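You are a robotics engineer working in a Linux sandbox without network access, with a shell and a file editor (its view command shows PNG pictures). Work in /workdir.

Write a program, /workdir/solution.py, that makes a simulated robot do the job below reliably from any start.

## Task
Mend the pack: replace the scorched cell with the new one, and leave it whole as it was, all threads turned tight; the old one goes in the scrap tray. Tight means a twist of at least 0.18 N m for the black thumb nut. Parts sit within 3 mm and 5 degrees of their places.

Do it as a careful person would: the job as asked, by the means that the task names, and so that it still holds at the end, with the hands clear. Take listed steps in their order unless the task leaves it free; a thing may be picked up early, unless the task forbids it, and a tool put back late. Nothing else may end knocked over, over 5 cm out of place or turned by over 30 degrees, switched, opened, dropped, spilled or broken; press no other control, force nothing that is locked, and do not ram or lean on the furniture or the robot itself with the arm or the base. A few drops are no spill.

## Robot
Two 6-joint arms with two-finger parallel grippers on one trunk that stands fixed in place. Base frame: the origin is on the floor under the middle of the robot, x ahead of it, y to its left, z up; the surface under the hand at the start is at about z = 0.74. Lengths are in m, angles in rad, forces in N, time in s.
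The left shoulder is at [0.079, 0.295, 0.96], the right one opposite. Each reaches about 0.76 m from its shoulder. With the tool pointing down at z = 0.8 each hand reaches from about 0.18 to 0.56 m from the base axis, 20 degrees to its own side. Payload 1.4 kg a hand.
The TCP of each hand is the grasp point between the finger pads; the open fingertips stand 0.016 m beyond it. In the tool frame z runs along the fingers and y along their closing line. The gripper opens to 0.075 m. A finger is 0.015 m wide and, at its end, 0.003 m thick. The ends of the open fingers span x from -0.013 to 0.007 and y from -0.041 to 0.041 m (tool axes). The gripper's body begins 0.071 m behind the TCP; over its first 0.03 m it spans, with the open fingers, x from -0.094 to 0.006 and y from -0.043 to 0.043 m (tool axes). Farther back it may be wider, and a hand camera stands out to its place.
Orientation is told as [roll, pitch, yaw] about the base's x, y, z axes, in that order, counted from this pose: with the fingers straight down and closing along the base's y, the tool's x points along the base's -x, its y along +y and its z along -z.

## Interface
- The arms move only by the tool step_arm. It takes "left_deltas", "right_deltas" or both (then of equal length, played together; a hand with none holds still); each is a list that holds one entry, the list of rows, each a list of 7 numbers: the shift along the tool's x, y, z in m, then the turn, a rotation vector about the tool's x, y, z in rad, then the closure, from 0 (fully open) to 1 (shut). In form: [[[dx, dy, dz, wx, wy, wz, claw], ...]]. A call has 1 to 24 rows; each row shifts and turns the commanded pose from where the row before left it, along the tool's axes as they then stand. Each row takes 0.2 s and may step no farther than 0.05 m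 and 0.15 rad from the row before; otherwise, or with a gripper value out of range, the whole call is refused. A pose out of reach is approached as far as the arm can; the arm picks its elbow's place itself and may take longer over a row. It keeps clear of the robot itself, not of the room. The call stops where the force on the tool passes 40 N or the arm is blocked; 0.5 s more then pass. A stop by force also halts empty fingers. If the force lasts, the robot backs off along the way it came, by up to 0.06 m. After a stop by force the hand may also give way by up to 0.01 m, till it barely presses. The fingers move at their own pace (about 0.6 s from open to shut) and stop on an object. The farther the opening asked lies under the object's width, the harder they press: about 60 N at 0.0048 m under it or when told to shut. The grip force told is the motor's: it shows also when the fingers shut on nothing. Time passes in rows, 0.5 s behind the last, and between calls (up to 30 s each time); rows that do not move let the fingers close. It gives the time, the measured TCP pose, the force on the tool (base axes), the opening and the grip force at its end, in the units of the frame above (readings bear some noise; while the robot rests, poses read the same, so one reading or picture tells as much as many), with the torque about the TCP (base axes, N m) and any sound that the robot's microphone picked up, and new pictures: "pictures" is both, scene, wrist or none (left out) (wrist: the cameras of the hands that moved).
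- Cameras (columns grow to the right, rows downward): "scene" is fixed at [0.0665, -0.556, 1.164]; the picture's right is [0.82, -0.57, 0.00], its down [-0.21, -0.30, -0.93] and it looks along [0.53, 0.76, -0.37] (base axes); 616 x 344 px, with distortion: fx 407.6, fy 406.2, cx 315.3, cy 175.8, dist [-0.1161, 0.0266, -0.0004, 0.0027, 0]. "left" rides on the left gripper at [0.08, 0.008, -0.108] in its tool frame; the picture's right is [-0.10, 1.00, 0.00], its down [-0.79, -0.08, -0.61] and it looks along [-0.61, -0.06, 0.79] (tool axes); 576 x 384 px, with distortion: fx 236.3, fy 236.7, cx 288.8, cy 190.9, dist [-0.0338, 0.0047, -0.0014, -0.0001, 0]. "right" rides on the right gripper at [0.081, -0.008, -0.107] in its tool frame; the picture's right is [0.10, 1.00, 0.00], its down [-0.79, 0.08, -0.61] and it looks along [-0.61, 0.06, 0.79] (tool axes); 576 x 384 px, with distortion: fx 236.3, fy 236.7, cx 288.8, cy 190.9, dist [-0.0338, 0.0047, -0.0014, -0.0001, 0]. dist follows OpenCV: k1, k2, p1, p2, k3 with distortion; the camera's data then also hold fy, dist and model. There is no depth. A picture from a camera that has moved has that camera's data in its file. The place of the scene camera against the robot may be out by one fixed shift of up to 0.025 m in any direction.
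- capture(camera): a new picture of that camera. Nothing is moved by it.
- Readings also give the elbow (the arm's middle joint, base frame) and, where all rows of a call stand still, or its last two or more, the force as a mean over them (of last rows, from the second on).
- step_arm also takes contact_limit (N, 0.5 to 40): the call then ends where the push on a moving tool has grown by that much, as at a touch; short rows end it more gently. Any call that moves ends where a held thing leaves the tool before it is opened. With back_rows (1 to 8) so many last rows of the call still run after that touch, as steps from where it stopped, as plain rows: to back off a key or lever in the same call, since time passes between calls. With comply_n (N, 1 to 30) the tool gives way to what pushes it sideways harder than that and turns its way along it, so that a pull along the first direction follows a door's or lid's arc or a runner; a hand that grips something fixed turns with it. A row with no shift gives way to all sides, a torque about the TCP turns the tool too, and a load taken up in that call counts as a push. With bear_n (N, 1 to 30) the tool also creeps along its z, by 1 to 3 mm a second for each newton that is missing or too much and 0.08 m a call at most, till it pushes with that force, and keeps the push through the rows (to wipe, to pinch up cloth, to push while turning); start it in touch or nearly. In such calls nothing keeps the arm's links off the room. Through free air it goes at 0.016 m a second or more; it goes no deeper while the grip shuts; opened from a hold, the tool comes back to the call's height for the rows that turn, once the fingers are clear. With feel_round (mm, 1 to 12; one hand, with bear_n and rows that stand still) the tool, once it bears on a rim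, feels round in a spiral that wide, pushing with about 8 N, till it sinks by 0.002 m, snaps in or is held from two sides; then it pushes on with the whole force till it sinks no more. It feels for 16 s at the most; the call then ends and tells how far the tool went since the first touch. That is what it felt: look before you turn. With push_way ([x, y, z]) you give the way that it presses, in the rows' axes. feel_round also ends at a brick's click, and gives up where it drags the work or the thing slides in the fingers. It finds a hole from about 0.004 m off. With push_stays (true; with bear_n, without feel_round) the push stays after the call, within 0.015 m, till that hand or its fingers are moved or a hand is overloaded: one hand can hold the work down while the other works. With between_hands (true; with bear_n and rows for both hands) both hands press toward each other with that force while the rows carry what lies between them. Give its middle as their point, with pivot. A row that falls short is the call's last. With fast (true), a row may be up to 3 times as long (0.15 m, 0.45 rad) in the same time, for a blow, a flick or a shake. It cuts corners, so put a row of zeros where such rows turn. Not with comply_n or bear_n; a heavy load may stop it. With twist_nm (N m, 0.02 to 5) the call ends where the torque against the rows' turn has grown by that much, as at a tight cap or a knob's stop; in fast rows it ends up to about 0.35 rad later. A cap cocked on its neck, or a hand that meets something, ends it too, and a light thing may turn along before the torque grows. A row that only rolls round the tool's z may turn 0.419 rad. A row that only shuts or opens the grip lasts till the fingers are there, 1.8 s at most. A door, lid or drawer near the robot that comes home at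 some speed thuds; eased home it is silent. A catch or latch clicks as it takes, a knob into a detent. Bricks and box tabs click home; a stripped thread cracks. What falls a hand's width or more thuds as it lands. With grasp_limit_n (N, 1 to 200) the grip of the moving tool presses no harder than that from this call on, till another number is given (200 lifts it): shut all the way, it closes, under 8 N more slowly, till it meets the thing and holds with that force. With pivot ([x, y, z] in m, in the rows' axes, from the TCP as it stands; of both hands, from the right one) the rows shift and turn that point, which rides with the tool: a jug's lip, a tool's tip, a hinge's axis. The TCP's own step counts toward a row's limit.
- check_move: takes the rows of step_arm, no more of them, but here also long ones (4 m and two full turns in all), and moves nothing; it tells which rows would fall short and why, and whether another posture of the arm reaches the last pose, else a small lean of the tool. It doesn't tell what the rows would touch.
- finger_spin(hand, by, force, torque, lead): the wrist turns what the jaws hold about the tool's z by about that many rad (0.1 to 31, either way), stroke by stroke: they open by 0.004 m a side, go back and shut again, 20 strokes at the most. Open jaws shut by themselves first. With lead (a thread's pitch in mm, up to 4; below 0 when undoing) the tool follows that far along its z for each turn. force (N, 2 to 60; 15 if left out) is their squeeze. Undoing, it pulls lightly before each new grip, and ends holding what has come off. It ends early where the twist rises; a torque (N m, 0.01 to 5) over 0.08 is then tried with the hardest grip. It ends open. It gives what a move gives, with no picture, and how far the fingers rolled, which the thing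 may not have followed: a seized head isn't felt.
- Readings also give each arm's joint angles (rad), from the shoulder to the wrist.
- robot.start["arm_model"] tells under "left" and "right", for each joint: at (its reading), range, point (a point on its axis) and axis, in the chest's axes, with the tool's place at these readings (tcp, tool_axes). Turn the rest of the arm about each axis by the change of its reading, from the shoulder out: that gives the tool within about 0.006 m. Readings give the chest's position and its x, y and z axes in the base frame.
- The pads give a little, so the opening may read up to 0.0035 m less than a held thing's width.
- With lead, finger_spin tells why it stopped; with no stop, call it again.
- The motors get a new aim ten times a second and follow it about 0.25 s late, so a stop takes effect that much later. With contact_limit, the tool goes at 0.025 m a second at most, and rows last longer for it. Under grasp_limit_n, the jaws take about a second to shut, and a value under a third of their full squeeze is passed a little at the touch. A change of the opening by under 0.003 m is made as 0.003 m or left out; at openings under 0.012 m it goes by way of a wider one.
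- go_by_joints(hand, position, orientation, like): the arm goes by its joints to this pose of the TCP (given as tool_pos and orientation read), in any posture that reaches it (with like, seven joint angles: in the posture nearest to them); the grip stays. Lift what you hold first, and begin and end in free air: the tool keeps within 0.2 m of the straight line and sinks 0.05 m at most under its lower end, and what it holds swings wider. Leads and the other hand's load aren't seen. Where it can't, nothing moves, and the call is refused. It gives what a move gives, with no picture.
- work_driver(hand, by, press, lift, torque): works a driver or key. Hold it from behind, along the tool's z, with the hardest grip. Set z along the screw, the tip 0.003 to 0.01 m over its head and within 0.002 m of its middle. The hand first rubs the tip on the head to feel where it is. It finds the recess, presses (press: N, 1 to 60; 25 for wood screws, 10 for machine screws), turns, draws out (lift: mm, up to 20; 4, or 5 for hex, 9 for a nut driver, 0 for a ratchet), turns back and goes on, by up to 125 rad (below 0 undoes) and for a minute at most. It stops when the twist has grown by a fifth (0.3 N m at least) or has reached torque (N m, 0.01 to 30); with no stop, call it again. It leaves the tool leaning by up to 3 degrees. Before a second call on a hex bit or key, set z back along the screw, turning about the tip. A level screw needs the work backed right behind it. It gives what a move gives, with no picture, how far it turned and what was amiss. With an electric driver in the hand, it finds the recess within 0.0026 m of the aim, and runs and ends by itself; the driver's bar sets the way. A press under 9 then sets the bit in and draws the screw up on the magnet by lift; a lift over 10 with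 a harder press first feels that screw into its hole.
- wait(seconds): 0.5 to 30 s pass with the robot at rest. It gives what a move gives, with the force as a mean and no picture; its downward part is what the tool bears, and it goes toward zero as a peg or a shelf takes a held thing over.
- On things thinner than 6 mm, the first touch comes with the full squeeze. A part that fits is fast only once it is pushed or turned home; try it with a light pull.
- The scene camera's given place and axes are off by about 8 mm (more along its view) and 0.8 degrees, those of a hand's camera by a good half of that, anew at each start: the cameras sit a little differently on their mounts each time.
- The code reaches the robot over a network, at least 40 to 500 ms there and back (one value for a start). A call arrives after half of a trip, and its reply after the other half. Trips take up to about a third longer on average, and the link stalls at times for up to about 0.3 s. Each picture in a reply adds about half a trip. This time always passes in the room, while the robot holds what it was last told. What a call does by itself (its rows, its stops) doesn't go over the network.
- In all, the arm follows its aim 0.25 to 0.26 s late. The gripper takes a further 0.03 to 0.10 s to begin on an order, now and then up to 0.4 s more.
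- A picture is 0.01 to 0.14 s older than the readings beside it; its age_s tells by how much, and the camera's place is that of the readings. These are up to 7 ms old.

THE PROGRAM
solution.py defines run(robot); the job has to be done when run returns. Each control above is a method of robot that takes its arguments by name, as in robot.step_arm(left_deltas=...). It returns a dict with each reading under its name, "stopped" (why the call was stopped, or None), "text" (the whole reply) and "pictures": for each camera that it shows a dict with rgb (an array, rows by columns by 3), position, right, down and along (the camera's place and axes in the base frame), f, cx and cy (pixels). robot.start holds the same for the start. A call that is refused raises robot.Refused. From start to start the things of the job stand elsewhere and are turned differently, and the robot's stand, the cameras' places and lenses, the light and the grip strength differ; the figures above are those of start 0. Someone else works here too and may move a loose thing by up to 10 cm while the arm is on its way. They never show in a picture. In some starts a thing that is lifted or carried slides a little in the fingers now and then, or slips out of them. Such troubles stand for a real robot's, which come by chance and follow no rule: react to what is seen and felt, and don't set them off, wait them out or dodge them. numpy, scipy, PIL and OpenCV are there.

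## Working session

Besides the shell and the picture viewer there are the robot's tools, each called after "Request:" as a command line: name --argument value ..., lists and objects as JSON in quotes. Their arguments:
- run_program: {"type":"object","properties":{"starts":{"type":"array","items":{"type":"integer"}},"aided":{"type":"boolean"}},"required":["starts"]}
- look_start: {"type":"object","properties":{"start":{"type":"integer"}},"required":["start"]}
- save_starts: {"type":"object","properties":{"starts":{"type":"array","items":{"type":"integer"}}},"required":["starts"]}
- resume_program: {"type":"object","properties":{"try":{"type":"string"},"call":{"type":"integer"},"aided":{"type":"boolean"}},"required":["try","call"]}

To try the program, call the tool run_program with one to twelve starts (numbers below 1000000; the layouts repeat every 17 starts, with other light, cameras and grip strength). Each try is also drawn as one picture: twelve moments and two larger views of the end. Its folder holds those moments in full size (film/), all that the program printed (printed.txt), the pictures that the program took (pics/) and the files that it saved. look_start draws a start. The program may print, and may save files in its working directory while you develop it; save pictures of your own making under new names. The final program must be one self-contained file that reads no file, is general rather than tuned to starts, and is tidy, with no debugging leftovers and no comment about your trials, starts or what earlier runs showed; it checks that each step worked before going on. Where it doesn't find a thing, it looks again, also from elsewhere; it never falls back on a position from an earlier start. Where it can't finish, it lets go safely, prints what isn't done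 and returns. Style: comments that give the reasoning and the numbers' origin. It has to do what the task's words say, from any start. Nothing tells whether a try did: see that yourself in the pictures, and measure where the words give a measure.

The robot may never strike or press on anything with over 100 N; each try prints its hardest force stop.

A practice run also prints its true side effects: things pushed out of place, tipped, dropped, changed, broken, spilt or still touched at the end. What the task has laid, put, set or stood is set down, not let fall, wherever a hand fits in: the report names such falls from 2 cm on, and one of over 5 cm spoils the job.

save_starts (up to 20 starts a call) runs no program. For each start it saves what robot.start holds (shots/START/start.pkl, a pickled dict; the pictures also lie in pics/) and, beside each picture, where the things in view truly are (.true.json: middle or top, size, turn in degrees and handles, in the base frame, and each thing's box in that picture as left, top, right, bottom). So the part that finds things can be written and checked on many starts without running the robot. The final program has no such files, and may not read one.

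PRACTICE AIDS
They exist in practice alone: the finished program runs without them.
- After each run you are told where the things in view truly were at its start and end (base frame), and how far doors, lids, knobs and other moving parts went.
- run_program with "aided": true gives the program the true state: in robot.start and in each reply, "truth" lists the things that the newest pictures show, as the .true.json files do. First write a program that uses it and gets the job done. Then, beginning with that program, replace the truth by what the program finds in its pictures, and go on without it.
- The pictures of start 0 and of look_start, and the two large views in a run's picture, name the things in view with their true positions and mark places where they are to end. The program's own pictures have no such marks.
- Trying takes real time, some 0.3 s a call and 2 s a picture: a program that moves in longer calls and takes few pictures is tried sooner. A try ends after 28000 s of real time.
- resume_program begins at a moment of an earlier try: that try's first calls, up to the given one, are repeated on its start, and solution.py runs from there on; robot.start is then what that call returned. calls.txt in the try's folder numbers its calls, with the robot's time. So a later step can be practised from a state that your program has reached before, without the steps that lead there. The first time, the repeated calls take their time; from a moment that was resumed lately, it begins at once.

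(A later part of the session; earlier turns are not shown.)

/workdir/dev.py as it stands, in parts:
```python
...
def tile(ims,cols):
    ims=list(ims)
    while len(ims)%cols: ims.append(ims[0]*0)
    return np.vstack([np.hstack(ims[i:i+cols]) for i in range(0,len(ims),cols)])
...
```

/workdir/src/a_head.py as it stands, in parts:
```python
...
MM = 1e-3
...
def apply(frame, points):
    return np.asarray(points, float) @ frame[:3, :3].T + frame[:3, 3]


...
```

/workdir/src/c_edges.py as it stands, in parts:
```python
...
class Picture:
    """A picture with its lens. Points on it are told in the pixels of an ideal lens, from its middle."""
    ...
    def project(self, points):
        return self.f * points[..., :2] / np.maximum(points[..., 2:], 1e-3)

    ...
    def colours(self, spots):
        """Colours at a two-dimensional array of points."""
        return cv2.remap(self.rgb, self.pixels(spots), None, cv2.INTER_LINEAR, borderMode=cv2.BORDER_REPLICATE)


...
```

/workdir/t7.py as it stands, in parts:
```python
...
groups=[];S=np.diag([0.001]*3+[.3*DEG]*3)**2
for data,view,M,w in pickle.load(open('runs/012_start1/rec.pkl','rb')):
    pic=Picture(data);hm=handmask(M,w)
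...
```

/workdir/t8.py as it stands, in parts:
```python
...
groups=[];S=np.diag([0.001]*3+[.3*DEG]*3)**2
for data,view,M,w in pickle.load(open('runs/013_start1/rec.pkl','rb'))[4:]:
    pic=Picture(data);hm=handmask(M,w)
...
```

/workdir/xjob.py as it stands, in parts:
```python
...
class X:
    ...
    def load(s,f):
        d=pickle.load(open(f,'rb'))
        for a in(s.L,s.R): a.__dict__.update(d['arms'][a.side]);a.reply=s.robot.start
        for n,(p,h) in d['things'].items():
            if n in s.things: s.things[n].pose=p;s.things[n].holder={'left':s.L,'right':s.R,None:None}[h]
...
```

```bash
cd /workdir; cat > t9.py <<'EOF'
exec(open('ba.py').read())
def rect(pic,view,x0,x1,y0,y1,z,res=0.5):
    xs=np.arange(x1,x0,-res);ys=np.arange(y1,y0,-res)
    P=np.stack(np.broadcast_arrays(xs[:,None],ys[None],z),-1)*MM
    im=np.clip(pic.colours(pic.project(apply(view,P))),0,255).astype(np.uint8)[:,:,::-1].copy()
    for x in range(int(np.ceil(x0/20))*20,x1,20): cv2.line(im,(0,int((x1-x)/res)),(im.shape[1],int((x1-x)/res)),(0,255,255),1);cv2.putText(im,str(x),(0,int((x1-x)/res)),0,.4,(255,255,255))
    for y in range(int(np.ceil(y0/20))*20,y1,20): cv2.line(im,(int((y1-y)/res),0),(int((y1-y)/res),im.shape[0]),(0,255,255),1);cv2.putText(im,str(y),(int((y1-y)/res),12),0,.4,(255,255,255))
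    return im
rec=pickle.load(open('runs/012_start1/rec.pkl','rb'));r2=pickle.load(open('runs/013_start1/rec.pkl','rb'))
ims=[]
for k,z in((0,0),(2,0),(2,20)):
    d,v,M,w=rec[k];ims.append(rect(Picture(d),v,-80,80,120,300,z,.3))
for k,z in((0,35),(3,35),(3,0)):
    d,v,M,w=rec[k];ims.append(rect(Picture(d),v,-80,80,-360,-180,z,.3))
cv2.imwrite('v/a.png',tile(ims,3))
EOF
python3 t9.py; python3 - <<'EOF'
import json,glob,numpy as np
for k in range(17):
    T={}
    for f in glob.glob(f'/workdir/shots/{k}/pics/*.true.json'):
        j=json.load(open(f)); j=j if isinstance(j,list) else j.get('things',j)
        for t in j: T[t['name']]=t
    b=[t for n,t in T.items() if 'base' in n]
    if not b: continue
    b=b[0];a=np.radians(b['yaw']+90);R=np.array([[np.cos(a),np.sin(a)],[-np.sin(a),np.cos(a)]])
    print(k,b['centre'][:2],[(n[:7],(R@(np.array(t['centre'][:2])-b['centre'][:2])).round(3).tolist(),t['yaw']-b['yaw']) for n,t in T.items() if n in('leaflet','new cell','scrap tray')])
EOF
```

```text
0 [0.54, 0.1] [('new cel', [0.076, 0.211], -87.0), ('scrap t', [0.0, -0.27], 0.0)]
1 [0.49, 0.1] [('new cel', [-0.04, 0.166], 159.0), ('scrap t', [0.0, -0.27], 0.0)]
2 [0.54, 0.1] [('new cel', [0.089, 0.087], -1.0), ('scrap t', [0.0, -0.27], 0.0)]
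3 [0.54, 0.1] [('new cel', [0.059, 0.187], 124.0), ('scrap t', [0.0, -0.27], 0.0)]
4 [0.49, 0.05] [('new cel', [-0.095, 0.208], 7.0), ('scrap t', [0.0, -0.27], 0.0)]
5 [0.54, 0.2] [('new cel', [0.095, 0.09], 1.0), ('scrap t', [0.0, -0.27], 0.0)]
6 [0.49, 0.1] [('new cel', [-0.022, 0.173], 189.0), ('scrap t', [0.0, -0.27], 0.0)]
7 [0.453, 0.099] [('new cel', [-0.118, 0.002], 30.0), ('leaflet', [0.191, 0.035], -2.0), ('scrap t', [-0.001, -0.269], 0.0)]
8 [0.54, 0.1] [('new cel', [-0.094, 0.313], 115.0), ('scrap t', [0.0, -0.27], 0.0)]
9 [0.54, 0.1] [('new cel', [0.077, 0.164], 42.0), ('scrap t', [0.0, -0.27], 0.0)]
10 [0.54, 0.1] [('new cel', [0.091, -0.05], 170.0), ('scrap t', [0.0, -0.27], 0.0)]
11 [0.49, 0.15] [('new cel', [0.077, 0.2], 34.0), ('scrap t', [0.0, -0.27], 0.0)]
12 [0.54, 0.2] [('new cel', [0.087, 0.176], 25.0), ('scrap t', [0.0, -0.27], 0.0)]
13 [0.54, 0.1] [('new cel', [-0.059, 0.2], -20.0), ('scrap t', [0.0, -0.27], 0.0)]
14 [0.49, 0.15] [('new cel', [-0.114, 0.054], 147.0), ('scrap t', [0.0, -0.27], 0.0)]
15 [0.54, 0.1] [('new cel', [-0.134, 0.127], -62.0), ('scrap t', [0.0, -0.27], 0.0)]
16 [0.49, 0.25] [('new cel', [-0.069, 0.153], 131.0), ('scrap t', [0.0, -0.27], 0.0)]
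```

View /workdir/v/a.png

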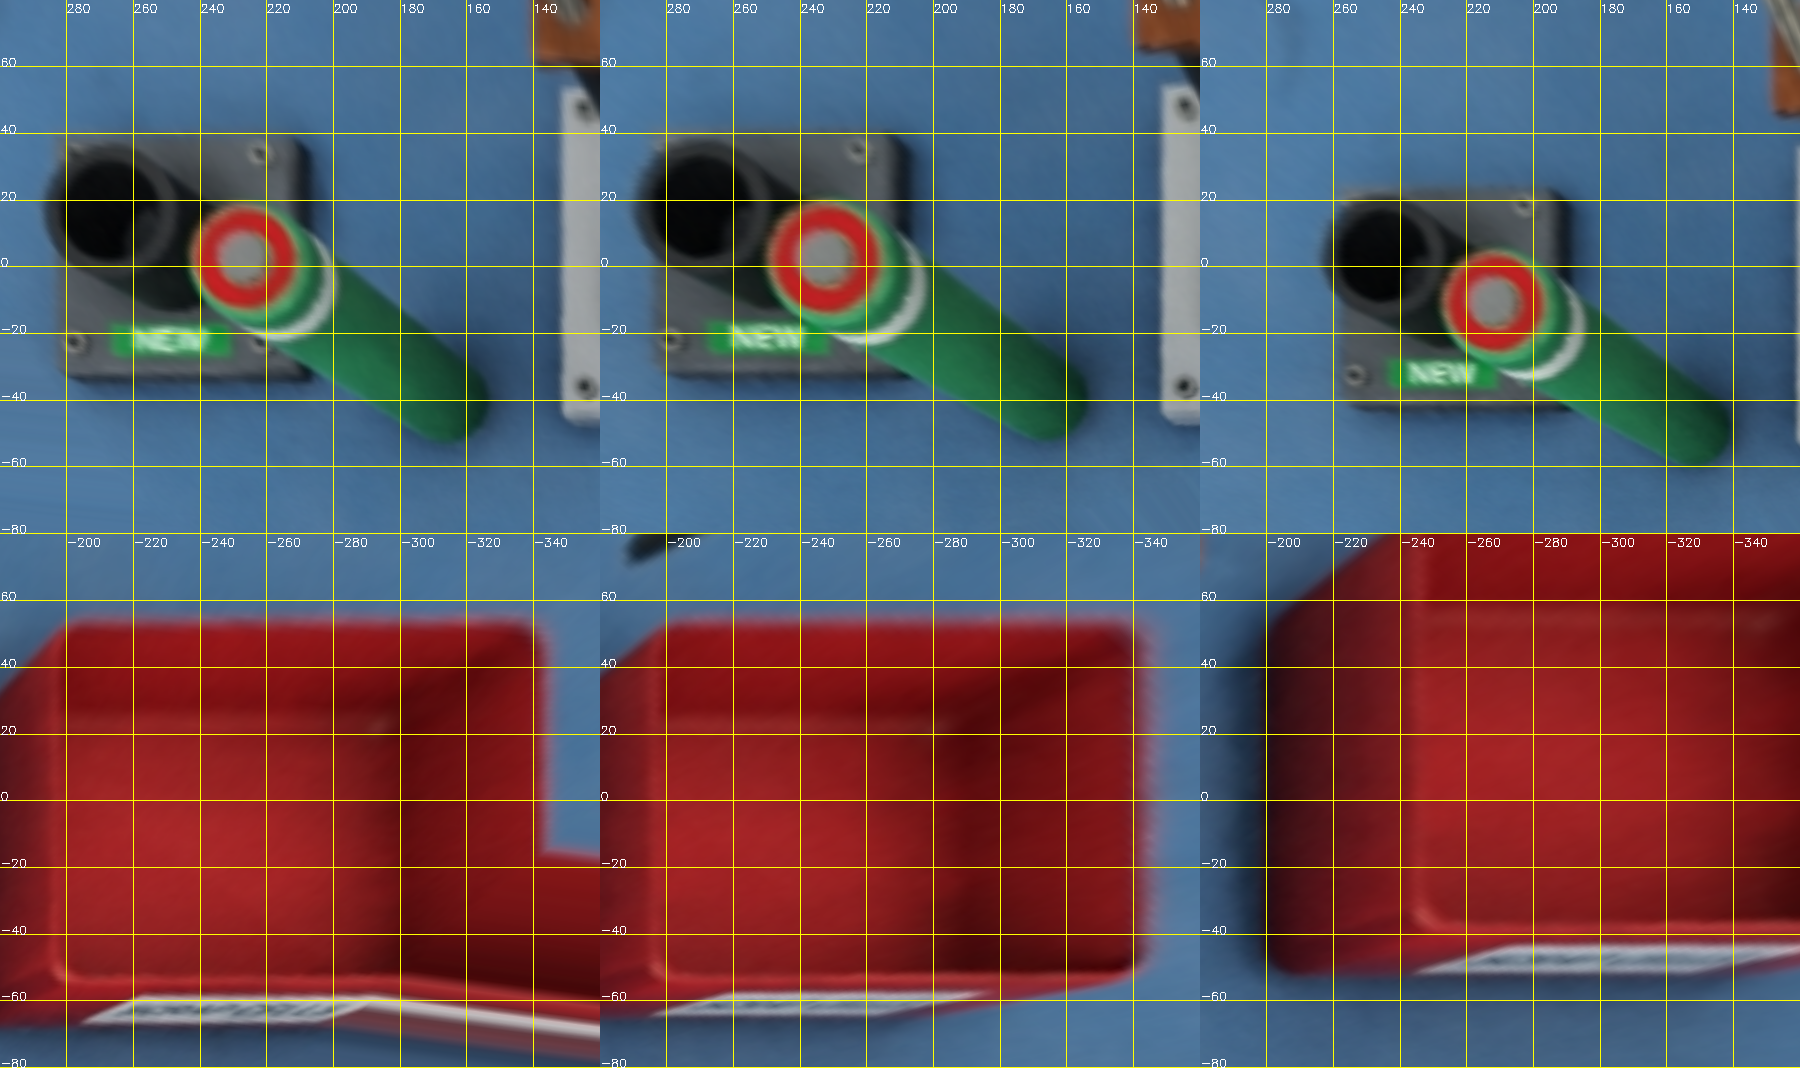

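```bash
cd /workdir && ls && cat src/a_head.py src/b_model.py
```

```text
ba.py
cams.pkl
dev.py
kin0.py
lst.py
m.py
mk.sh
mont.py
o2
pics
runs
shots
solution.py
src
start0
t1.py
t2.py
t3.py
t4.py
t5.py
t6.py
t7.py
t8.py
t9.py
v
vlib.py
xjob.py
xlib.py
import cv2
import numpy as np
from scipy.linalg import block_diag
from scipy.ndimage import gaussian_filter1d, maximum_filter1d
from scipy.spatial import ConvexHull
from scipy.spatial.transform import Rotation

MM = 1e-3
DEG = np.pi / 180


# ---------------------------------------------------------------- poses

def pose(position=(0, 0, 0), rotvec=(0, 0, 0)):
    out = np.eye(4)
    out[:3, :3] = Rotation.from_rotvec(rotvec).as_matrix()
    out[:3, 3] = position
    return out


def inv(frame):
    out = np.eye(4)
    out[:3, :3] = frame[:3, :3].T
    out[:3, 3] = -frame[:3, :3].T @ frame[:3, 3]
    return out


def apply(frame, points):
    return np.asarray(points, float) @ frame[:3, :3].T + frame[:3, 3]


def log(frame):
    """Shift and rotation vector of a pose: the inverse of pose()."""
    return np.r_[frame[:3, 3], Rotation.from_matrix(frame[:3, :3]).as_rotvec()]


def exp(twist):
    return pose(twist[:3], twist[3:])


def adjoint(frame):
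    """Carries a small motion told in a frame's own axes to the axes around it."""
    turn = frame[:3, :3]
    return np.block([[turn, np.cross(frame[:3, 3], turn.T).T], [np.zeros((3, 3)), turn]])


def unit(vector):
    return np.asarray(vector, float) / np.linalg.norm(vector, axis=-1, keepdims=True)


def spread(shift, turn):
    """Covariance of a pose from its standard deviations in mm and degrees (one number, or one for each axis)."""
    return np.diag(np.r_[np.ones(3) * shift * MM, np.ones(3) * turn * DEG] ** 2)


DOWN = np.diag([-1.0, 1.0, -1.0, 1.0])  # the tool with its fingers straight down and its camera toward -x


def tool_pose(point, yaw, tilt, grip=(0, 0, 0)):
    """The tool with its point `grip` at `point`, jaws level, the wrist leaning toward its camera by `tilt`."""
    return pose(point, (0, 0, yaw)) @ pose(rotvec=(0, -tilt, 0)) @ DOWN @ pose(-np.array(grip, float))


# ---------------------------------------------------------------- shapes
# Sizes are in mm, measured from pictures of the parts. The bench frame has its origin on the mat under
# the pack's middle, y along the pack to the robot's left, x away from the pack's labelled front, z up.

BLUE, BLACK, STEEL, GREY = (75, 112, 148), (45, 47, 47), (150, 148, 146), (195, 195, 192)
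YELLOW, GREEN, RED, BROWN = (215, 190, 30), (35, 105, 62), (200, 42, 36), (50, 28, 12)
BRASS = (130, 100, 45)
UNKNOWN = (-1, -1, -1)
GAMMA = 1.9  # undoing the pictures' gamma keeps a blurred edge from creeping toward its dark side


class Solid:
    """A convex solid, from its corners in mm. Only a traced one is looked for; the others just hide things."""

    def __init__(self, corners, colour, traced=True):
        hull = ConvexHull(np.array(corners, float))
        planes, face = np.unique(hull.equations.round(6), axis=0, return_inverse=True)
        pairs = [(a, k, b) for a, row in enumerate(hull.neighbors) for k, b in enumerate(row) if face[a] < face[b]]
        self.corners = hull.points[hull.vertices] * MM
        self.planes = planes * [1, 1, 1, MM]
        self.edges = np.array([hull.points[np.delete(hull.simplices[a], k)] for a, k, _ in pairs]) * MM
        self.sides = np.array([(face[a], face[b]) for a, _, b in pairs])
        self.colour, self.traced = colour, traced


def box(xs, ys, zs, colour, traced=True):
    return Solid([(x, y, z) for x in xs for y in ys for z in zs], colour, traced)


def rod(y, radius, zs, colour, traced=True):
    turns = np.arange(32) * np.pi / 16
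    return Solid([(radius * np.cos(a), y + radius * np.sin(a), z) for a in turns for z in zs], colour, traced)


def finger(side, colour, margin=0.0):
    """One finger in the tool frame with the jaws shut, from its sections: z, far edge, outer and inner face."""
    sections = ((16, -5.3, 2.8, -0.2), (-11, -29, 7.6, 0.5), (-30, -51, 15.5, 3), (-49, -84, 23.2, 1), (-62, -92, 23.2, 1))
    return [Solid([(x, side * y, z + margin) for z, far, outer, inner in pair
                   for x, y in ((7 + margin, inner - margin), (7 + margin, outer + margin),
                                (far, inner - margin), (far, inner + 2 + margin))], colour)
            for pair in zip(sections, sections[1:])]


FINGERS = {side: finger(side, (52, 52, 52)) for side in (-1, 1)}
FINGER_MASKS = {side: finger(side, UNKNOWN, 0.8) for side in (-1, 1)}
PALM = [box((-94, 12), (-62, 62), (-100, -61), UNKNOWN)]
BACKDROP = [box((-5000, 5000), (-5000, 5000), (1000, 1010), BLUE, False)]

STUD_Y, STUD_TOP = 87 * MM, 105 * MM
BENCH = [box((-2000, 2000), (-2000, 2000), (-10, 0), BLUE, False)]
FIXTURE = [box((-47, 47), (-127.2, 127.2), (0, 7.6), STEEL), box((-45.2, -34), (-35, 35), (7.6, 8.3), YELLOW)]
FIXTURE += [box((a * 22.5, a * 30), (b * 85, b * 106), (7.6, 19), BLACK) for a in (-1, 1) for b in (-1, 1)]
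FIXTURE += [box((a * 9, a * 22.5), (b * 98.5, b * 106), (7.6, 19), BLACK) for a in (-1, 1) for b in (-1, 1)]
BASE = [box((-22, 22), (-98, 98), (7.6, 41.2), BLACK), box((-22.1, -22), (20, 70), (29.2, 38.8), GREY),
        box((-22.1, -22), (-63.3, -27), (29.8, 38.4), (150, 50, 55), False)]
BASE += [rod(y, 6, (41.2, 77), BLACK) for y in (-87, 87)]
COVER = [box((-23.9, 23.9), (-102, 102), (0, 25), GREY),
         Solid([(x, y, z) for x, y in ((-12.3, -45.2), (-12.3, -19.2), (12.6, -32.2)) for z in (25, 25.1)], BLACK, False),
         Solid([(x, y, z) for x, y in ((-10, -42), (-10, -22.4), (8.8, -32.2)) for z in (25, 25.2)], YELLOW)]
NUT = [rod(0, 8, (0, 5.2), BRASS, False), rod(0, 14.1, (5.2, 15.9), BLACK)]


def cell(sleeve, band, ring):
    """A cell, plus end up. Its sleeve is in two pieces so that the rim of its socket is traced too."""
    return [rod(0, 13, (0, 29.2), sleeve), rod(0, 13, (29.2, 63.3), sleeve), band,
            rod(0, 11, (63.3, 64), ring), rod(0, 5.4, (64, 65), STEEL)]


GOOD_CELL = cell(GREEN, rod(0, 13.1, (55.8, 58.6), (150, 170, 160), False), (185, 38, 34))
BAD_CELL = cell(BROWN, rod(0, 13.1, (43, 56), (28, 22, 20), False), (42, 38, 35))
COPPER, ORANGE = (142, 82, 46), (200, 95, 32)
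STRIP = [box((-10.9, 10.9), (-95.2, 95.2), (0, 1.4), COPPER),
         Solid([(a * x, b * y, z) for a in (-1, 1) for b in (-1, 1)
                for x, y, z in ((8.2, 15.8, 1.4), (8.2, 15.8, 12.3), (6.3, 13.8, 14.3))], ORANGE)]
BASE += [rod(y, 3, (77, 104), (105, 105, 100)) for y in (-87, 87)]
```

```bash
cd /workdir && cat src/c_edges.py
```

```text
# ---------------------------------------------------------------- fitting shapes to pictures

class Picture:
    """A picture with its lens. Points on it are told in the pixels of an ideal lens, from its middle."""

    def __init__(self, data):
        self.data = data
        self.f = data["f"]
        self.read = np.eye(4)
        axes = np.array([data["right"], data["down"], data["along"]]).T
        self.read[:3, :3] = Rotation.from_matrix(axes).as_matrix()
        self.read[:3, 3] = data["position"]
        rgb = data["rgb"].astype(np.float32)
        # The bench's mat serves as the grey card: it takes out the camera's gain and colour cast.
        mat = (rgb[..., 2] > 1.3 * rgb[..., 0]) & (rgb[..., 2] > 1.1 * rgb[..., 1]) & (rgb[..., 2] > 50)
        gain = np.array(BLUE) / np.median(rgb[mat], axis=0) if mat.sum() > 500 else np.ones(3)
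        self.rgb = rgb * gain.astype(np.float32)

    def project(self, points):
        return self.f * points[..., :2] / np.maximum(points[..., 2:], 1e-3)

    def rays(self, spots):
        return np.concatenate([spots / self.f, np.ones(spots.shape[:-1] + (1,))], axis=-1)

    def pixels(self, spots):
        k1, k2, p1, p2, k3 = self.data.get("dist", np.zeros(5))
        x, y = spots[..., 0] / self.f, spots[..., 1] / self.f
        r2 = np.minimum(x * x + y * y, 2.5)  # the lens's polynomial folds back outside the picture
        radial = 1 + r2 * (k1 + r2 * (k2 + r2 * k3))
        u = self.f * (x * radial + 2 * p1 * x * y + p2 * (r2 + 2 * x * x)) + self.data["cx"]
        v = self.data.get("fy", self.f) * (y * radial + p1 * (r2 + 2 * y * y) + 2 * p2 * x * y)
        return np.stack([u, v + self.data["cy"]], axis=-1).astype(np.float32)

    def shows(self, spots, margin=3):
        at = self.pixels(spots)
        return ((at > margin) & (at < np.array(self.rgb.shape[1::-1]) - 1 - margin)).all(axis=-1)

    def colours(self, spots):
        """Colours at a two-dimensional array of points."""
        return cv2.remap(self.rgb, self.pixels(spots), None, cv2.INTER_LINEAR, borderMode=cv2.BORDER_REPLICATE)


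def tone(rgb):
    """Colour as brightness and two hues, scaled so that shading and grain make about one unit."""
    r, g, b = np.moveaxis(np.log(np.maximum(rgb, 0) + 25.0), -1, 0)
    return np.stack([(r + g + b) / 3 / 0.25, (r - g) / 0.17, ((r + g) / 2 - b) / 0.17], axis=-1)


def first_hits(scene, rays):
    """For rays from the camera: the first solid that each meets (-1: none), and that solid's colour."""
    depth, which = np.full(len(rays), np.inf), np.full(len(rays), -1)
    for index, (solid, frame, _) in enumerate(scene):
        near = np.arange(len(rays))
        corners = apply(frame, solid.corners)
        if corners[:, 2].min() > 1e-3:
            flat = corners[:, :2] / corners[:, 2:]
            near = np.flatnonzero(((rays[:, :2] >= flat.min(0)) & (rays[:, :2] <= flat.max(0))).all(1))
        height = solid.planes[:, :3] @ inv(frame)[:3, 3] + solid.planes[:, 3]
        slope = rays[near] @ (frame[:3, :3] @ solid.planes[:, :3].T)
        reach = -height / np.where(slope == 0, 1e-12, slope)
        enter = np.where(slope < 0, reach, 0).max(1)
        hit = (enter < np.where(slope >= 0, reach, np.inf).min(1)) & (enter > 0) & (enter < depth[near])
        depth[near[hit]], which[near[hit]] = enter[hit], index
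    return which, np.array([solid.colour for solid, _, _ in scene] + [UNKNOWN], float)[which]


class Outline:
    """Points on the visible outlines of the fitted bodies, each with the colours due on its two sides.

    bodies: (solids, pose in the camera's frame, number) each. A body without a number only hides things.
    """

    def __init__(self, picture, bodies, spacing=3.0):
        scene = [(solid, frame, number) for solids, frame, number in bodies for solid in solids]
        found = [np.zeros((0, 7))]
        for index, (solid, frame, number) in enumerate(scene):
            if number is None or not solid.traced:
                continue
            facing = solid.planes[:, :3] @ inv(frame)[:3, 3] + solid.planes[:, 3] > 0
            ends = apply(frame, solid.edges[facing[solid.sides[:, 0]] != facing[solid.sides[:, 1]]])
            ends = ends[(ends[:, :, 2] > 0.015).all(1)]
            flat = picture.project(ends)
            way = flat[:, 1] - flat[:, 0]
            length = np.linalg.norm(way, axis=1) + 1e-9
            normal = way[:, ::-1] * [1, -1] / length[:, None]
            outward = np.cross(ends[:, 0], ends[:, 1]) @ apply(frame, solid.corners.mean(0))
            normal *= np.sign(outward)[:, None]
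            run = np.r_[0, np.cumsum(np.minimum(length, 1000))]
            marks = np.arange(spacing / 2, run[-1], spacing)
            edge = np.searchsorted(run, marks) - 1
            part = ((marks - run[edge]) / np.diff(run)[edge])[:, None]
            points = ends[edge, 0] * (1 - part) + ends[edge, 1] * part
            found.append(np.c_[points, normal[edge], np.tile([index, number], (len(edge), 1))])
        found = np.vstack(found)
        found = found[picture.shows(picture.project(found[:, :3]))]
        spots, normals = picture.project(found[:, :3]), found[:, 3:5]
        probes = spots[:, None] + np.array([-1.6, -0.2, 0.2, 1.6])[:, None] * normals[:, None]
        which, colour = first_hits(scene, picture.rays(probes.reshape(-1, 2)))
        which, colour = which.reshape(-1, 4), colour.reshape(-1, 4, 3)
        inside, outside = tone(colour[:, 1]), tone(colour[:, 2])
        keep = ((which[:, 1] == found[:, 5]) & (colour >= 0).all((1, 2))
                & (colour[:, 0] == colour[:, 1]).all(1) & (colour[:, 2] == colour[:, 3]).all(1)
                & (np.linalg.norm(inside - outside, axis=1) > 1.6))
        self.picture = picture
        self.points, self.spots, self.normals = found[keep, :3], spots[keep], normals[keep]
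        self.solids, self.numbers = found[keep, 5].astype(int), found[keep, 6].astype(int)
        self.inside, self.outside = inside[keep], outside[keep]
        self.step = colour[keep, 2] - colour[keep, 1]

    def keep(self, chosen):
        self.kept = chosen
        for name in ("points", "spots", "normals", "solids", "numbers", "inside", "outside", "step"):
            setattr(self, name, getattr(self, name)[chosen])

    def slopes(self):
        """Pixels that each point moves outward for a small motion told in the camera's frame."""
        depth = self.points[:, 2:]
        push = np.c_[self.normals, -(self.normals * self.points[:, :2] / depth).sum(1)] * self.picture.f / depth
        return np.c_[push, np.cross(self.points, push)]

    def search(self, reach):
        """How much each place across the outline, in half pixels, looks like the edge that is due (0 to 1)."""
        self.offsets = np.arange(-reach, reach + 0.25, 0.5)
        wide = np.arange(-reach - 2, reach + 2.25, 0.5)
        spots = self.spots[:, None] + wide[:, None] * self.normals[:, None]
        along = (self.normals[:, ::-1] * [1, -1])[:, None]
        rgb = sum(self.picture.colours(spots + side * along) for side in (-1, 0, 1)) / 3
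        seen = tone(rgb)
        before, after = seen[:, :-8], seen[:, 8:]
        due = (self.outside - self.inside)[:, None]
        rise = ((after - before) * due).sum(2) / (due * due).sum(2)
        alike_in = np.exp(-((before - self.inside[:, None]) ** 2).sum(2) / 8)
        alike_out = np.exp(-((after - self.outside[:, None]) ** 2).sum(2) / 8)
        self.score = np.clip(rise, 0, 1) * alike_in * (0.4 + 0.6 * alike_out) * self.picture.shows(spots[:, 4:-4], 1)
        level = ((np.maximum(rgb, 0) / 128) ** GAMMA * unit(self.step)[:, None]).sum(2)
        self.gradient = gaussian_filter1d(level, 1.2, axis=1, order=1)[:, 4:-4]

    def matches(self):
        """Each point's offset to its edge, from the steepest place near the best score, and that score."""
        rows = np.arange(len(self.score))
        best = (self.score * np.exp(-0.5 * (self.offsets / self.offsets[-1]) ** 2)).argmax(1)
        near = np.abs(np.arange(len(self.offsets)) - best[:, None]) <= 3
        peak = np.where(near, self.gradient, -np.inf).argmax(1)
        inner = np.clip(peak, 1, len(self.offsets) - 2)
        a, b, c = (self.gradient[rows, inner + k] for k in (-1, 0, 1))
        sharp = (b >= a) & (b >= c) & (b > 0)
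        shift = 0.25 * (a - c) / np.minimum(a - 2 * b + c, -1e-9)
        return self.offsets[inner] + shift * sharp, self.score[rows, best] * sharp


def sweep(outline, slopes, spread):
    """The correction, among draws from its spread, that lays the most of the outline on edges."""
    dice = np.random.default_rng(0)
    root = np.linalg.cholesky(spread + 1e-14 * np.eye(len(spread)))
    moves = slopes @ root
    reach = float(np.clip(np.ceil(3 * np.percentile(np.linalg.norm(moves, axis=1), 80)), 4, 60))
    outline.search(reach)
    rows, mean, shape = np.arange(len(moves)), np.zeros(len(root)), np.eye(len(root))
    for blur in np.geomspace(max(reach / 8, 1), 0.7, 7):
        score = gaussian_filter1d(maximum_filter1d(outline.score, int(2 * blur) | 1, axis=1), 2 * blur, axis=1)
        score = np.pad(score, ((0, 0), (1, 1)))
        draws = mean + dice.standard_normal((1500, len(root))) @ shape.T
        at = np.clip(np.rint((draws @ moves.T + reach) * 2).astype(int) + 1, 0, score.shape[1] - 1)
        merit = score[rows, at].mean(1) - 0.002 * (draws ** 2).sum(1)
        best = draws[np.argsort(merit)[-60:]]
        mean, shape = best.mean(0), np.linalg.cholesky(1.5 * np.cov(best.T) + 1e-6 * np.eye(len(root)))
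    return root @ mean


class Thing:
    """A body with its pose: in the bench frame, or in the tool frame of the arm that holds it."""

    def __init__(self, solids, place):
        self.solids, self.pose, self.holder = solids, place, None


class Fit:
    """Lays bodies on one picture.

    view: the bench frame in the camera's frame, with view_spread, the covariance of its error.
    fixed: (solids, pose in the bench frame) of the bodies that tell where the camera is.
    free: (solids, pose, spread, held) of the bodies whose pose is sought too; spread is the covariance in the
    body's own axes, and a held body's pose is told in the camera's frame.
    masks: (solids, pose in the camera's frame) of whatever only hides things.
    """

    def __init__(self, picture, view, view_spread, fixed, free=(), masks=()):
        self.picture, self.view, self.fixed, self.masks = picture, view, fixed, masks
        self.free, self.poses = free, [place for _, place, _, _ in free]
        prior = block_diag(view_spread, *[spread for _, _, spread, _ in free])
        prior = prior + 1e-12 * np.eye(len(prior))
        self.shift, self.spread = np.zeros(len(prior)), prior
        self.quality, self.count = np.zeros(1 + len(free)), np.zeros(1 + len(free))
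        for number in range(1 + len(free)):
            # The camera first, then body by body: a search in six unknowns at a time is dense enough.
            outline, slopes = self.trace(5.0)
            own = slice(6 * number, 6 * number + 6)
            outline.keep(outline.numbers == number)
            if len(outline.spots) >= 8:
                step = np.zeros(len(prior))
                step[own] = sweep(outline, slopes[outline.kept][:, own], prior[own, own])
                self.advance(step)
        stiffness = np.linalg.inv(prior)
        for reach in (4, 3, 2, 2):
            outline, slopes = self.trace(2.5)
            if len(slopes) < 8:
                return
            outline.search(reach)
            offsets, score = outline.matches()
            step = np.zeros(len(prior))
            for _ in range(5):
                # Neighbouring points err together, so each counts as good to a pixel only.
                weight = np.clip(3 * score - 0.3, 0, 1) / (1 + ((offsets - slopes @ step) / (0.35 * reach)) ** 2) ** 2
                self.spread = np.linalg.inv((slopes.T * weight) @ slopes + stiffness)
                step = self.spread @ ((slopes.T * weight) @ offsets - stiffness @ self.shift)
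            self.advance(step)
        self.outline = outline
        good = (score > 0.2) & (np.abs(offsets - slopes @ step) < 1)
        self.count = np.bincount(outline.numbers, good, len(self.count))
        self.quality = self.count / np.maximum(np.bincount(outline.numbers, minlength=len(self.count)), 1)

    def trace(self, spacing):
        frames = [place if held else self.view @ place for place, (_, _, _, held) in zip(self.poses, self.free)]
        bodies = [(solids, self.view @ place, 0) for solids, place in self.fixed]
        bodies += [(body[0], frame, k + 1) for k, (body, frame) in enumerate(zip(self.free, frames))]
        outline = Outline(self.picture, bodies + [(solids, frame, None) for solids, frame in self.masks], spacing)
        moves = outline.slopes()
        on_bench = np.array([True] + [not held for _, _, _, held in self.free])[outline.numbers]
        own = [moves @ adjoint(frame) * (outline.numbers == k + 1)[:, None] for k, frame in enumerate(frames)]
        return outline, np.hstack([moves * on_bench[:, None]] + own)

    def advance(self, step):
        self.shift = self.shift + step
        self.view = exp(step[:6]) @ self.view
        self.poses = [place @ exp(move) for place, move in zip(self.poses, step[6:].reshape(-1, 6))]
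```

```bash
cd /workdir && cat src/d_arm.py
```

```text
# ---------------------------------------------------------------- the arms

class Unfinished(Exception):
    """A step that could not be made to work."""


JOINTS = [0, 1, 3, 4, 5, 6]  # the third of the seven readings is a dummy
OPEN = 0.075
# What lies between the motors' readings and the true pose of the tool, with its standard deviations:
# each joint's zero, its sag per N m, a shift of the tool, a shift of the bench frame, and each joint's play.
ZERO, SAG, TOOL, FRAME, PLAY = (slice(k, k + 6) for k in range(0, 30, 6))
PLAY_SIZE = np.array([0.12, 0.06, 0.06, 0.1, 0.15, 0.15]) * DEG
ERROR_SIZE = np.r_[np.array([1, 2, 2.5, 3.5, 2.5, 4]) * DEG, np.array([0, 0.15, 0.3, 0.7, 0.6, 0]) * DEG,
                   [1.5 * MM] * 3, [0.4 * DEG] * 3, [5 * MM] * 3, np.array([0.7, 0.7, 2]) * DEG, PLAY_SIZE]


class Arm:
    """One arm. Its goals are true poses in the bench frame; a Kalman filter, fed by the hand camera's
    pictures of the pack, learns how they differ from what the motors read."""

    def __init__(self, robot, side):
        self.robot, self.side = robot, side
        model = robot.start["arm_model"][side]
        chest = np.array(robot.start["chest position"])
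        self.rest, self.limits = np.array(model["at"])[JOINTS], np.array(model["range"])[JOINTS]
        self.points, self.axes = np.array(model["point"])[JOINTS] + chest, unit(model["axis"][:2] + model["axis"][3:])
        self.rest_pose = pose(model["tcp"] + chest, Rotation.from_matrix(np.transpose(model["tool_axes"])).as_rotvec())
        self.bench = pose((0, 0, 0.74))  # the bench frame in the base frame
        self.error, self.doubt = np.zeros(30), np.diag(ERROR_SIZE ** 2)
        self.joints = self.rest
        self.take(robot.start)
        self.aim = self.read  # the commanded pose, which the rows start from
        self.claw, self.squeeze = 1 - self.width / OPEN, None
        self.mount = inv(self.read) @ Picture(robot.start["pictures"][side]).read
        self.trim = np.zeros(3)  # added to the goals (bench frame), against the friction of the moment

    def chain(self, joints):
        """The tool's pose in the base frame, with a point on each joint's axis and that axis."""
        frame, points, axes = np.eye(4), [], []
        turns = Rotation.from_rotvec(self.axes * (joints - self.rest)[:, None]).as_matrix()
        for point, axis, turn in zip(self.points, self.axes, turns):
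            points.append(apply(frame, point))
            axes.append(frame[:3, :3] @ axis)
            step = np.eye(4)
            step[:3, :3], step[:3, 3] = turn, point - turn @ point
            frame = frame @ step
        return frame @ self.rest_pose, np.array(points), np.array(axes)

    def true_pose(self, joints):
        """The tool's pose in the bench frame at these readings, and how it moves (own axes) with each error."""
        _, points, axes = self.chain(joints)
        # Rough masses of upper arm, forearm, wrist and hand: only the shape of the load matters.
        masses = ((1, points[1:3].mean(0), 1), (1, points[2:4].mean(0), 2), (0.6, points[4], 3), (0.8, points[5], 5))
        load = sum(mass * (np.cross(at - points, (0, 0, -9.8)) * axes).sum(1) * (np.arange(6) <= last)
                   for mass, at, last in masses)
        error = self.error
        tool, points, axes = self.chain(joints + error[ZERO] + error[SAG] * load + error[PLAY])
        tool = tool @ exp(error[TOOL])
        per_joint = adjoint(inv(tool)) @ np.c_[np.cross(points, axes), axes].T
        tool = exp(error[FRAME]) @ inv(self.bench) @ tool
        return tool, np.hstack([per_joint, per_joint * load, np.eye(6), adjoint(inv(tool)), per_joint])

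    def solve(self, goal, joints=None):
        """The readings at which the tool truly stands at the goal, or None where it is out of reach."""
        joints = (self.joints if joints is None else joints).copy()
        scale = np.array([1, 1, 1, 0.2, 0.2, 0.2])  # a radian counts like the hand's length
        for _ in range(30):
            tool, slopes = self.true_pose(joints)
            miss, slopes = scale * log(inv(tool) @ goal), scale[:, None] * slopes[:, ZERO]
            if np.linalg.norm(miss) < 5e-5:
                return joints
            step = np.linalg.solve(slopes.T @ slopes + 2e-5 * np.eye(6), slopes.T @ miss)
            joints = np.clip(joints + step * min(1, 0.5 / np.abs(step).max()), *self.limits.T)
        return None

    def ease(self, goals):
        """The least room (rad) to a joint's stop or a stretched elbow over these poses; below 0: out of reach."""
        room, joints = np.inf, self.rest
        for goal in goals:
            joints = self.solve(goal, joints)
            if joints is None:
                return -1.0
            # The elbow counts half: nearly stretched, the arm follows its aim badly.
            room = min(room, (joints - self.limits[:, 0]).min(), (self.limits[:, 1] - joints).min(), joints[2] / 2 - 0.15)
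        return room

    def take(self, reply):
        """Takes in a reply's readings."""
        self.reply = reply
        turn = Rotation.from_euler("xyz", reply[self.side + "_orientation"]).as_rotvec()
        self.read = pose(reply[self.side + "_tool_pos"], turn) @ DOWN
        self.width = reply[self.side + "_grip_width"]
        # The joints are told coarsely, the pose finely: one Newton step makes them agree.
        joints = np.array(reply[self.side + "_joint angles"])[JOINTS]
        tool, points, axes = self.chain(joints)
        slopes = adjoint(inv(tool)) @ np.c_[np.cross(points, axes), axes].T
        joints = joints + np.linalg.solve(slopes.T @ slopes + 1e-6 * np.eye(6), slopes.T @ log(inv(tool) @ self.read))
        # A joint's play is forgotten as it moves.
        kept = np.ones(30)
        kept[PLAY] = np.exp(-np.abs(joints - self.joints) / 0.03 - 0.05)
        self.error = self.error * kept
        self.doubt = self.doubt * np.outer(kept, kept) + np.diag(ERROR_SIZE ** 2 * (1 - kept ** 2))
        self.joints = joints

    @property
    def tool(self):
        return self.true_pose(self.joints)[0]

    def view(self):
        """The bench frame as the camera is expected to see it, and how that moves with each error."""
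        tool, slopes = self.true_pose(self.joints)
        return inv(tool @ self.mount), -adjoint(inv(self.mount)) @ slopes

    def learn(self, slopes, before, shift, after):
        """Kalman update from a fit that moved the view by `shift` and narrowed its spread from `before` to `after`."""
        gain = self.doubt @ slopes.T @ np.linalg.inv(before)
        self.error = self.error + gain @ shift
        self.doubt = self.doubt - gain @ (before - after) @ gain.T

    def hand(self, shapes):
        """The hand's parts in the camera's frame."""
        frame = inv(self.mount)
        return [(shapes[side], frame @ pose((0, side * self.width / 2, 0))) for side in (-1, 1)] + [(PALM, frame)]

    def rows_to(self, aim, pace, turn_pace):
        """Rows that take the commanded pose straight to this one (base frame)."""
        start, change = self.aim, log(inv(self.aim) @ aim)
        count = int(max(1, np.ceil(np.linalg.norm(change[:3]) / pace), np.ceil(np.linalg.norm(change[3:]) / turn_pace)))
        rows = []
        for k in range(1, count + 1):
            before, self.aim = self.aim, start @ exp(change * k / count)
            rows.append(log(inv(before) @ self.aim).tolist() + [self.claw])
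        return rows

    def rows(self, *goals, pace=0.035, turn_pace=0.14):
        """Rows through true poses in the bench frame."""
        rows, joints = [], self.joints
        aims = []
        for goal in goals:
            joints = self.solve(pose(self.trim) @ goal, joints)
            if joints is None:
                raise Unfinished(f"a pose is out of the {self.side} arm's reach")
            aims.append(self.chain(joints)[0])
        for aim in aims:
            rows += self.rows_to(aim, pace, turn_pace)
        return rows

    def pause(self, count=1, opening=None):
        """Rows that stand still, with the jaws set to this opening from now on."""
        if opening is not None:
            self.claw = float(np.clip(1 - opening / OPEN, 0, 1))
        return [[0.0] * 6 + [self.claw] for _ in range(count)]

    def play(self, rows, **options):
        """Plays rows. Returns why they were stopped, or None."""
        while rows:
            self.take(self.robot.step_arm(**{self.side + "_deltas": [rows[:24]]}, **options))
            rows = rows[24:]
            if self.reply["stopped"]:
                break
        if self.reply["stopped"] or "bear_n" in options or "comply_n" in options:
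            self.aim = self.read
        return self.reply["stopped"]

    def move(self, *goals, **paces):
        """Goes through these poses in free air."""
        stopped = self.play(self.rows(*goals, **paces))
        if stopped:
            raise Unfinished(f"the {self.side} arm was stopped on its way ({stopped})")

    def miss(self, goal, point):
        """How far a point of the tool is from where it would be at the goal."""
        return apply(goal, point) - apply(self.tool, point)

    def settle(self, goal, point, within, tries=5):
        """Brings a point of the tool close to its goal: friction leaves the arm up to 3 mm short of its aim."""
        for _ in range(tries):
            miss = self.miss(goal, point)
            if np.linalg.norm(miss / within) < 1:
                return True
            self.trim = np.clip(self.trim + 0.8 * miss, -7 * MM, 7 * MM)
            self.move(goal)
        return np.linalg.norm(self.miss(goal, point) / within) < 1

    def picture(self):
        """A picture with its readings, after a row at rest: a picture is up to 0.14 s older than they are."""
        self.play(self.pause(), pictures="wrist")
        return Picture(self.reply["pictures"][self.side])

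    def find_fingers(self, picture):
        """Learns how the camera sits on its mount from the open fingers' outline against the mat."""
        parts = [(solids, self.mount @ frame) for solids, frame in self.hand(FINGERS)]
        fit = Fit(picture, inv(self.mount), spread((3, 3, 6), 0.3), parts, masks=[(BACKDROP, np.eye(4))])
        if fit.quality[0] > 0.5:
            self.mount = inv(fit.view)
        return fit.quality[0] > 0.5
```

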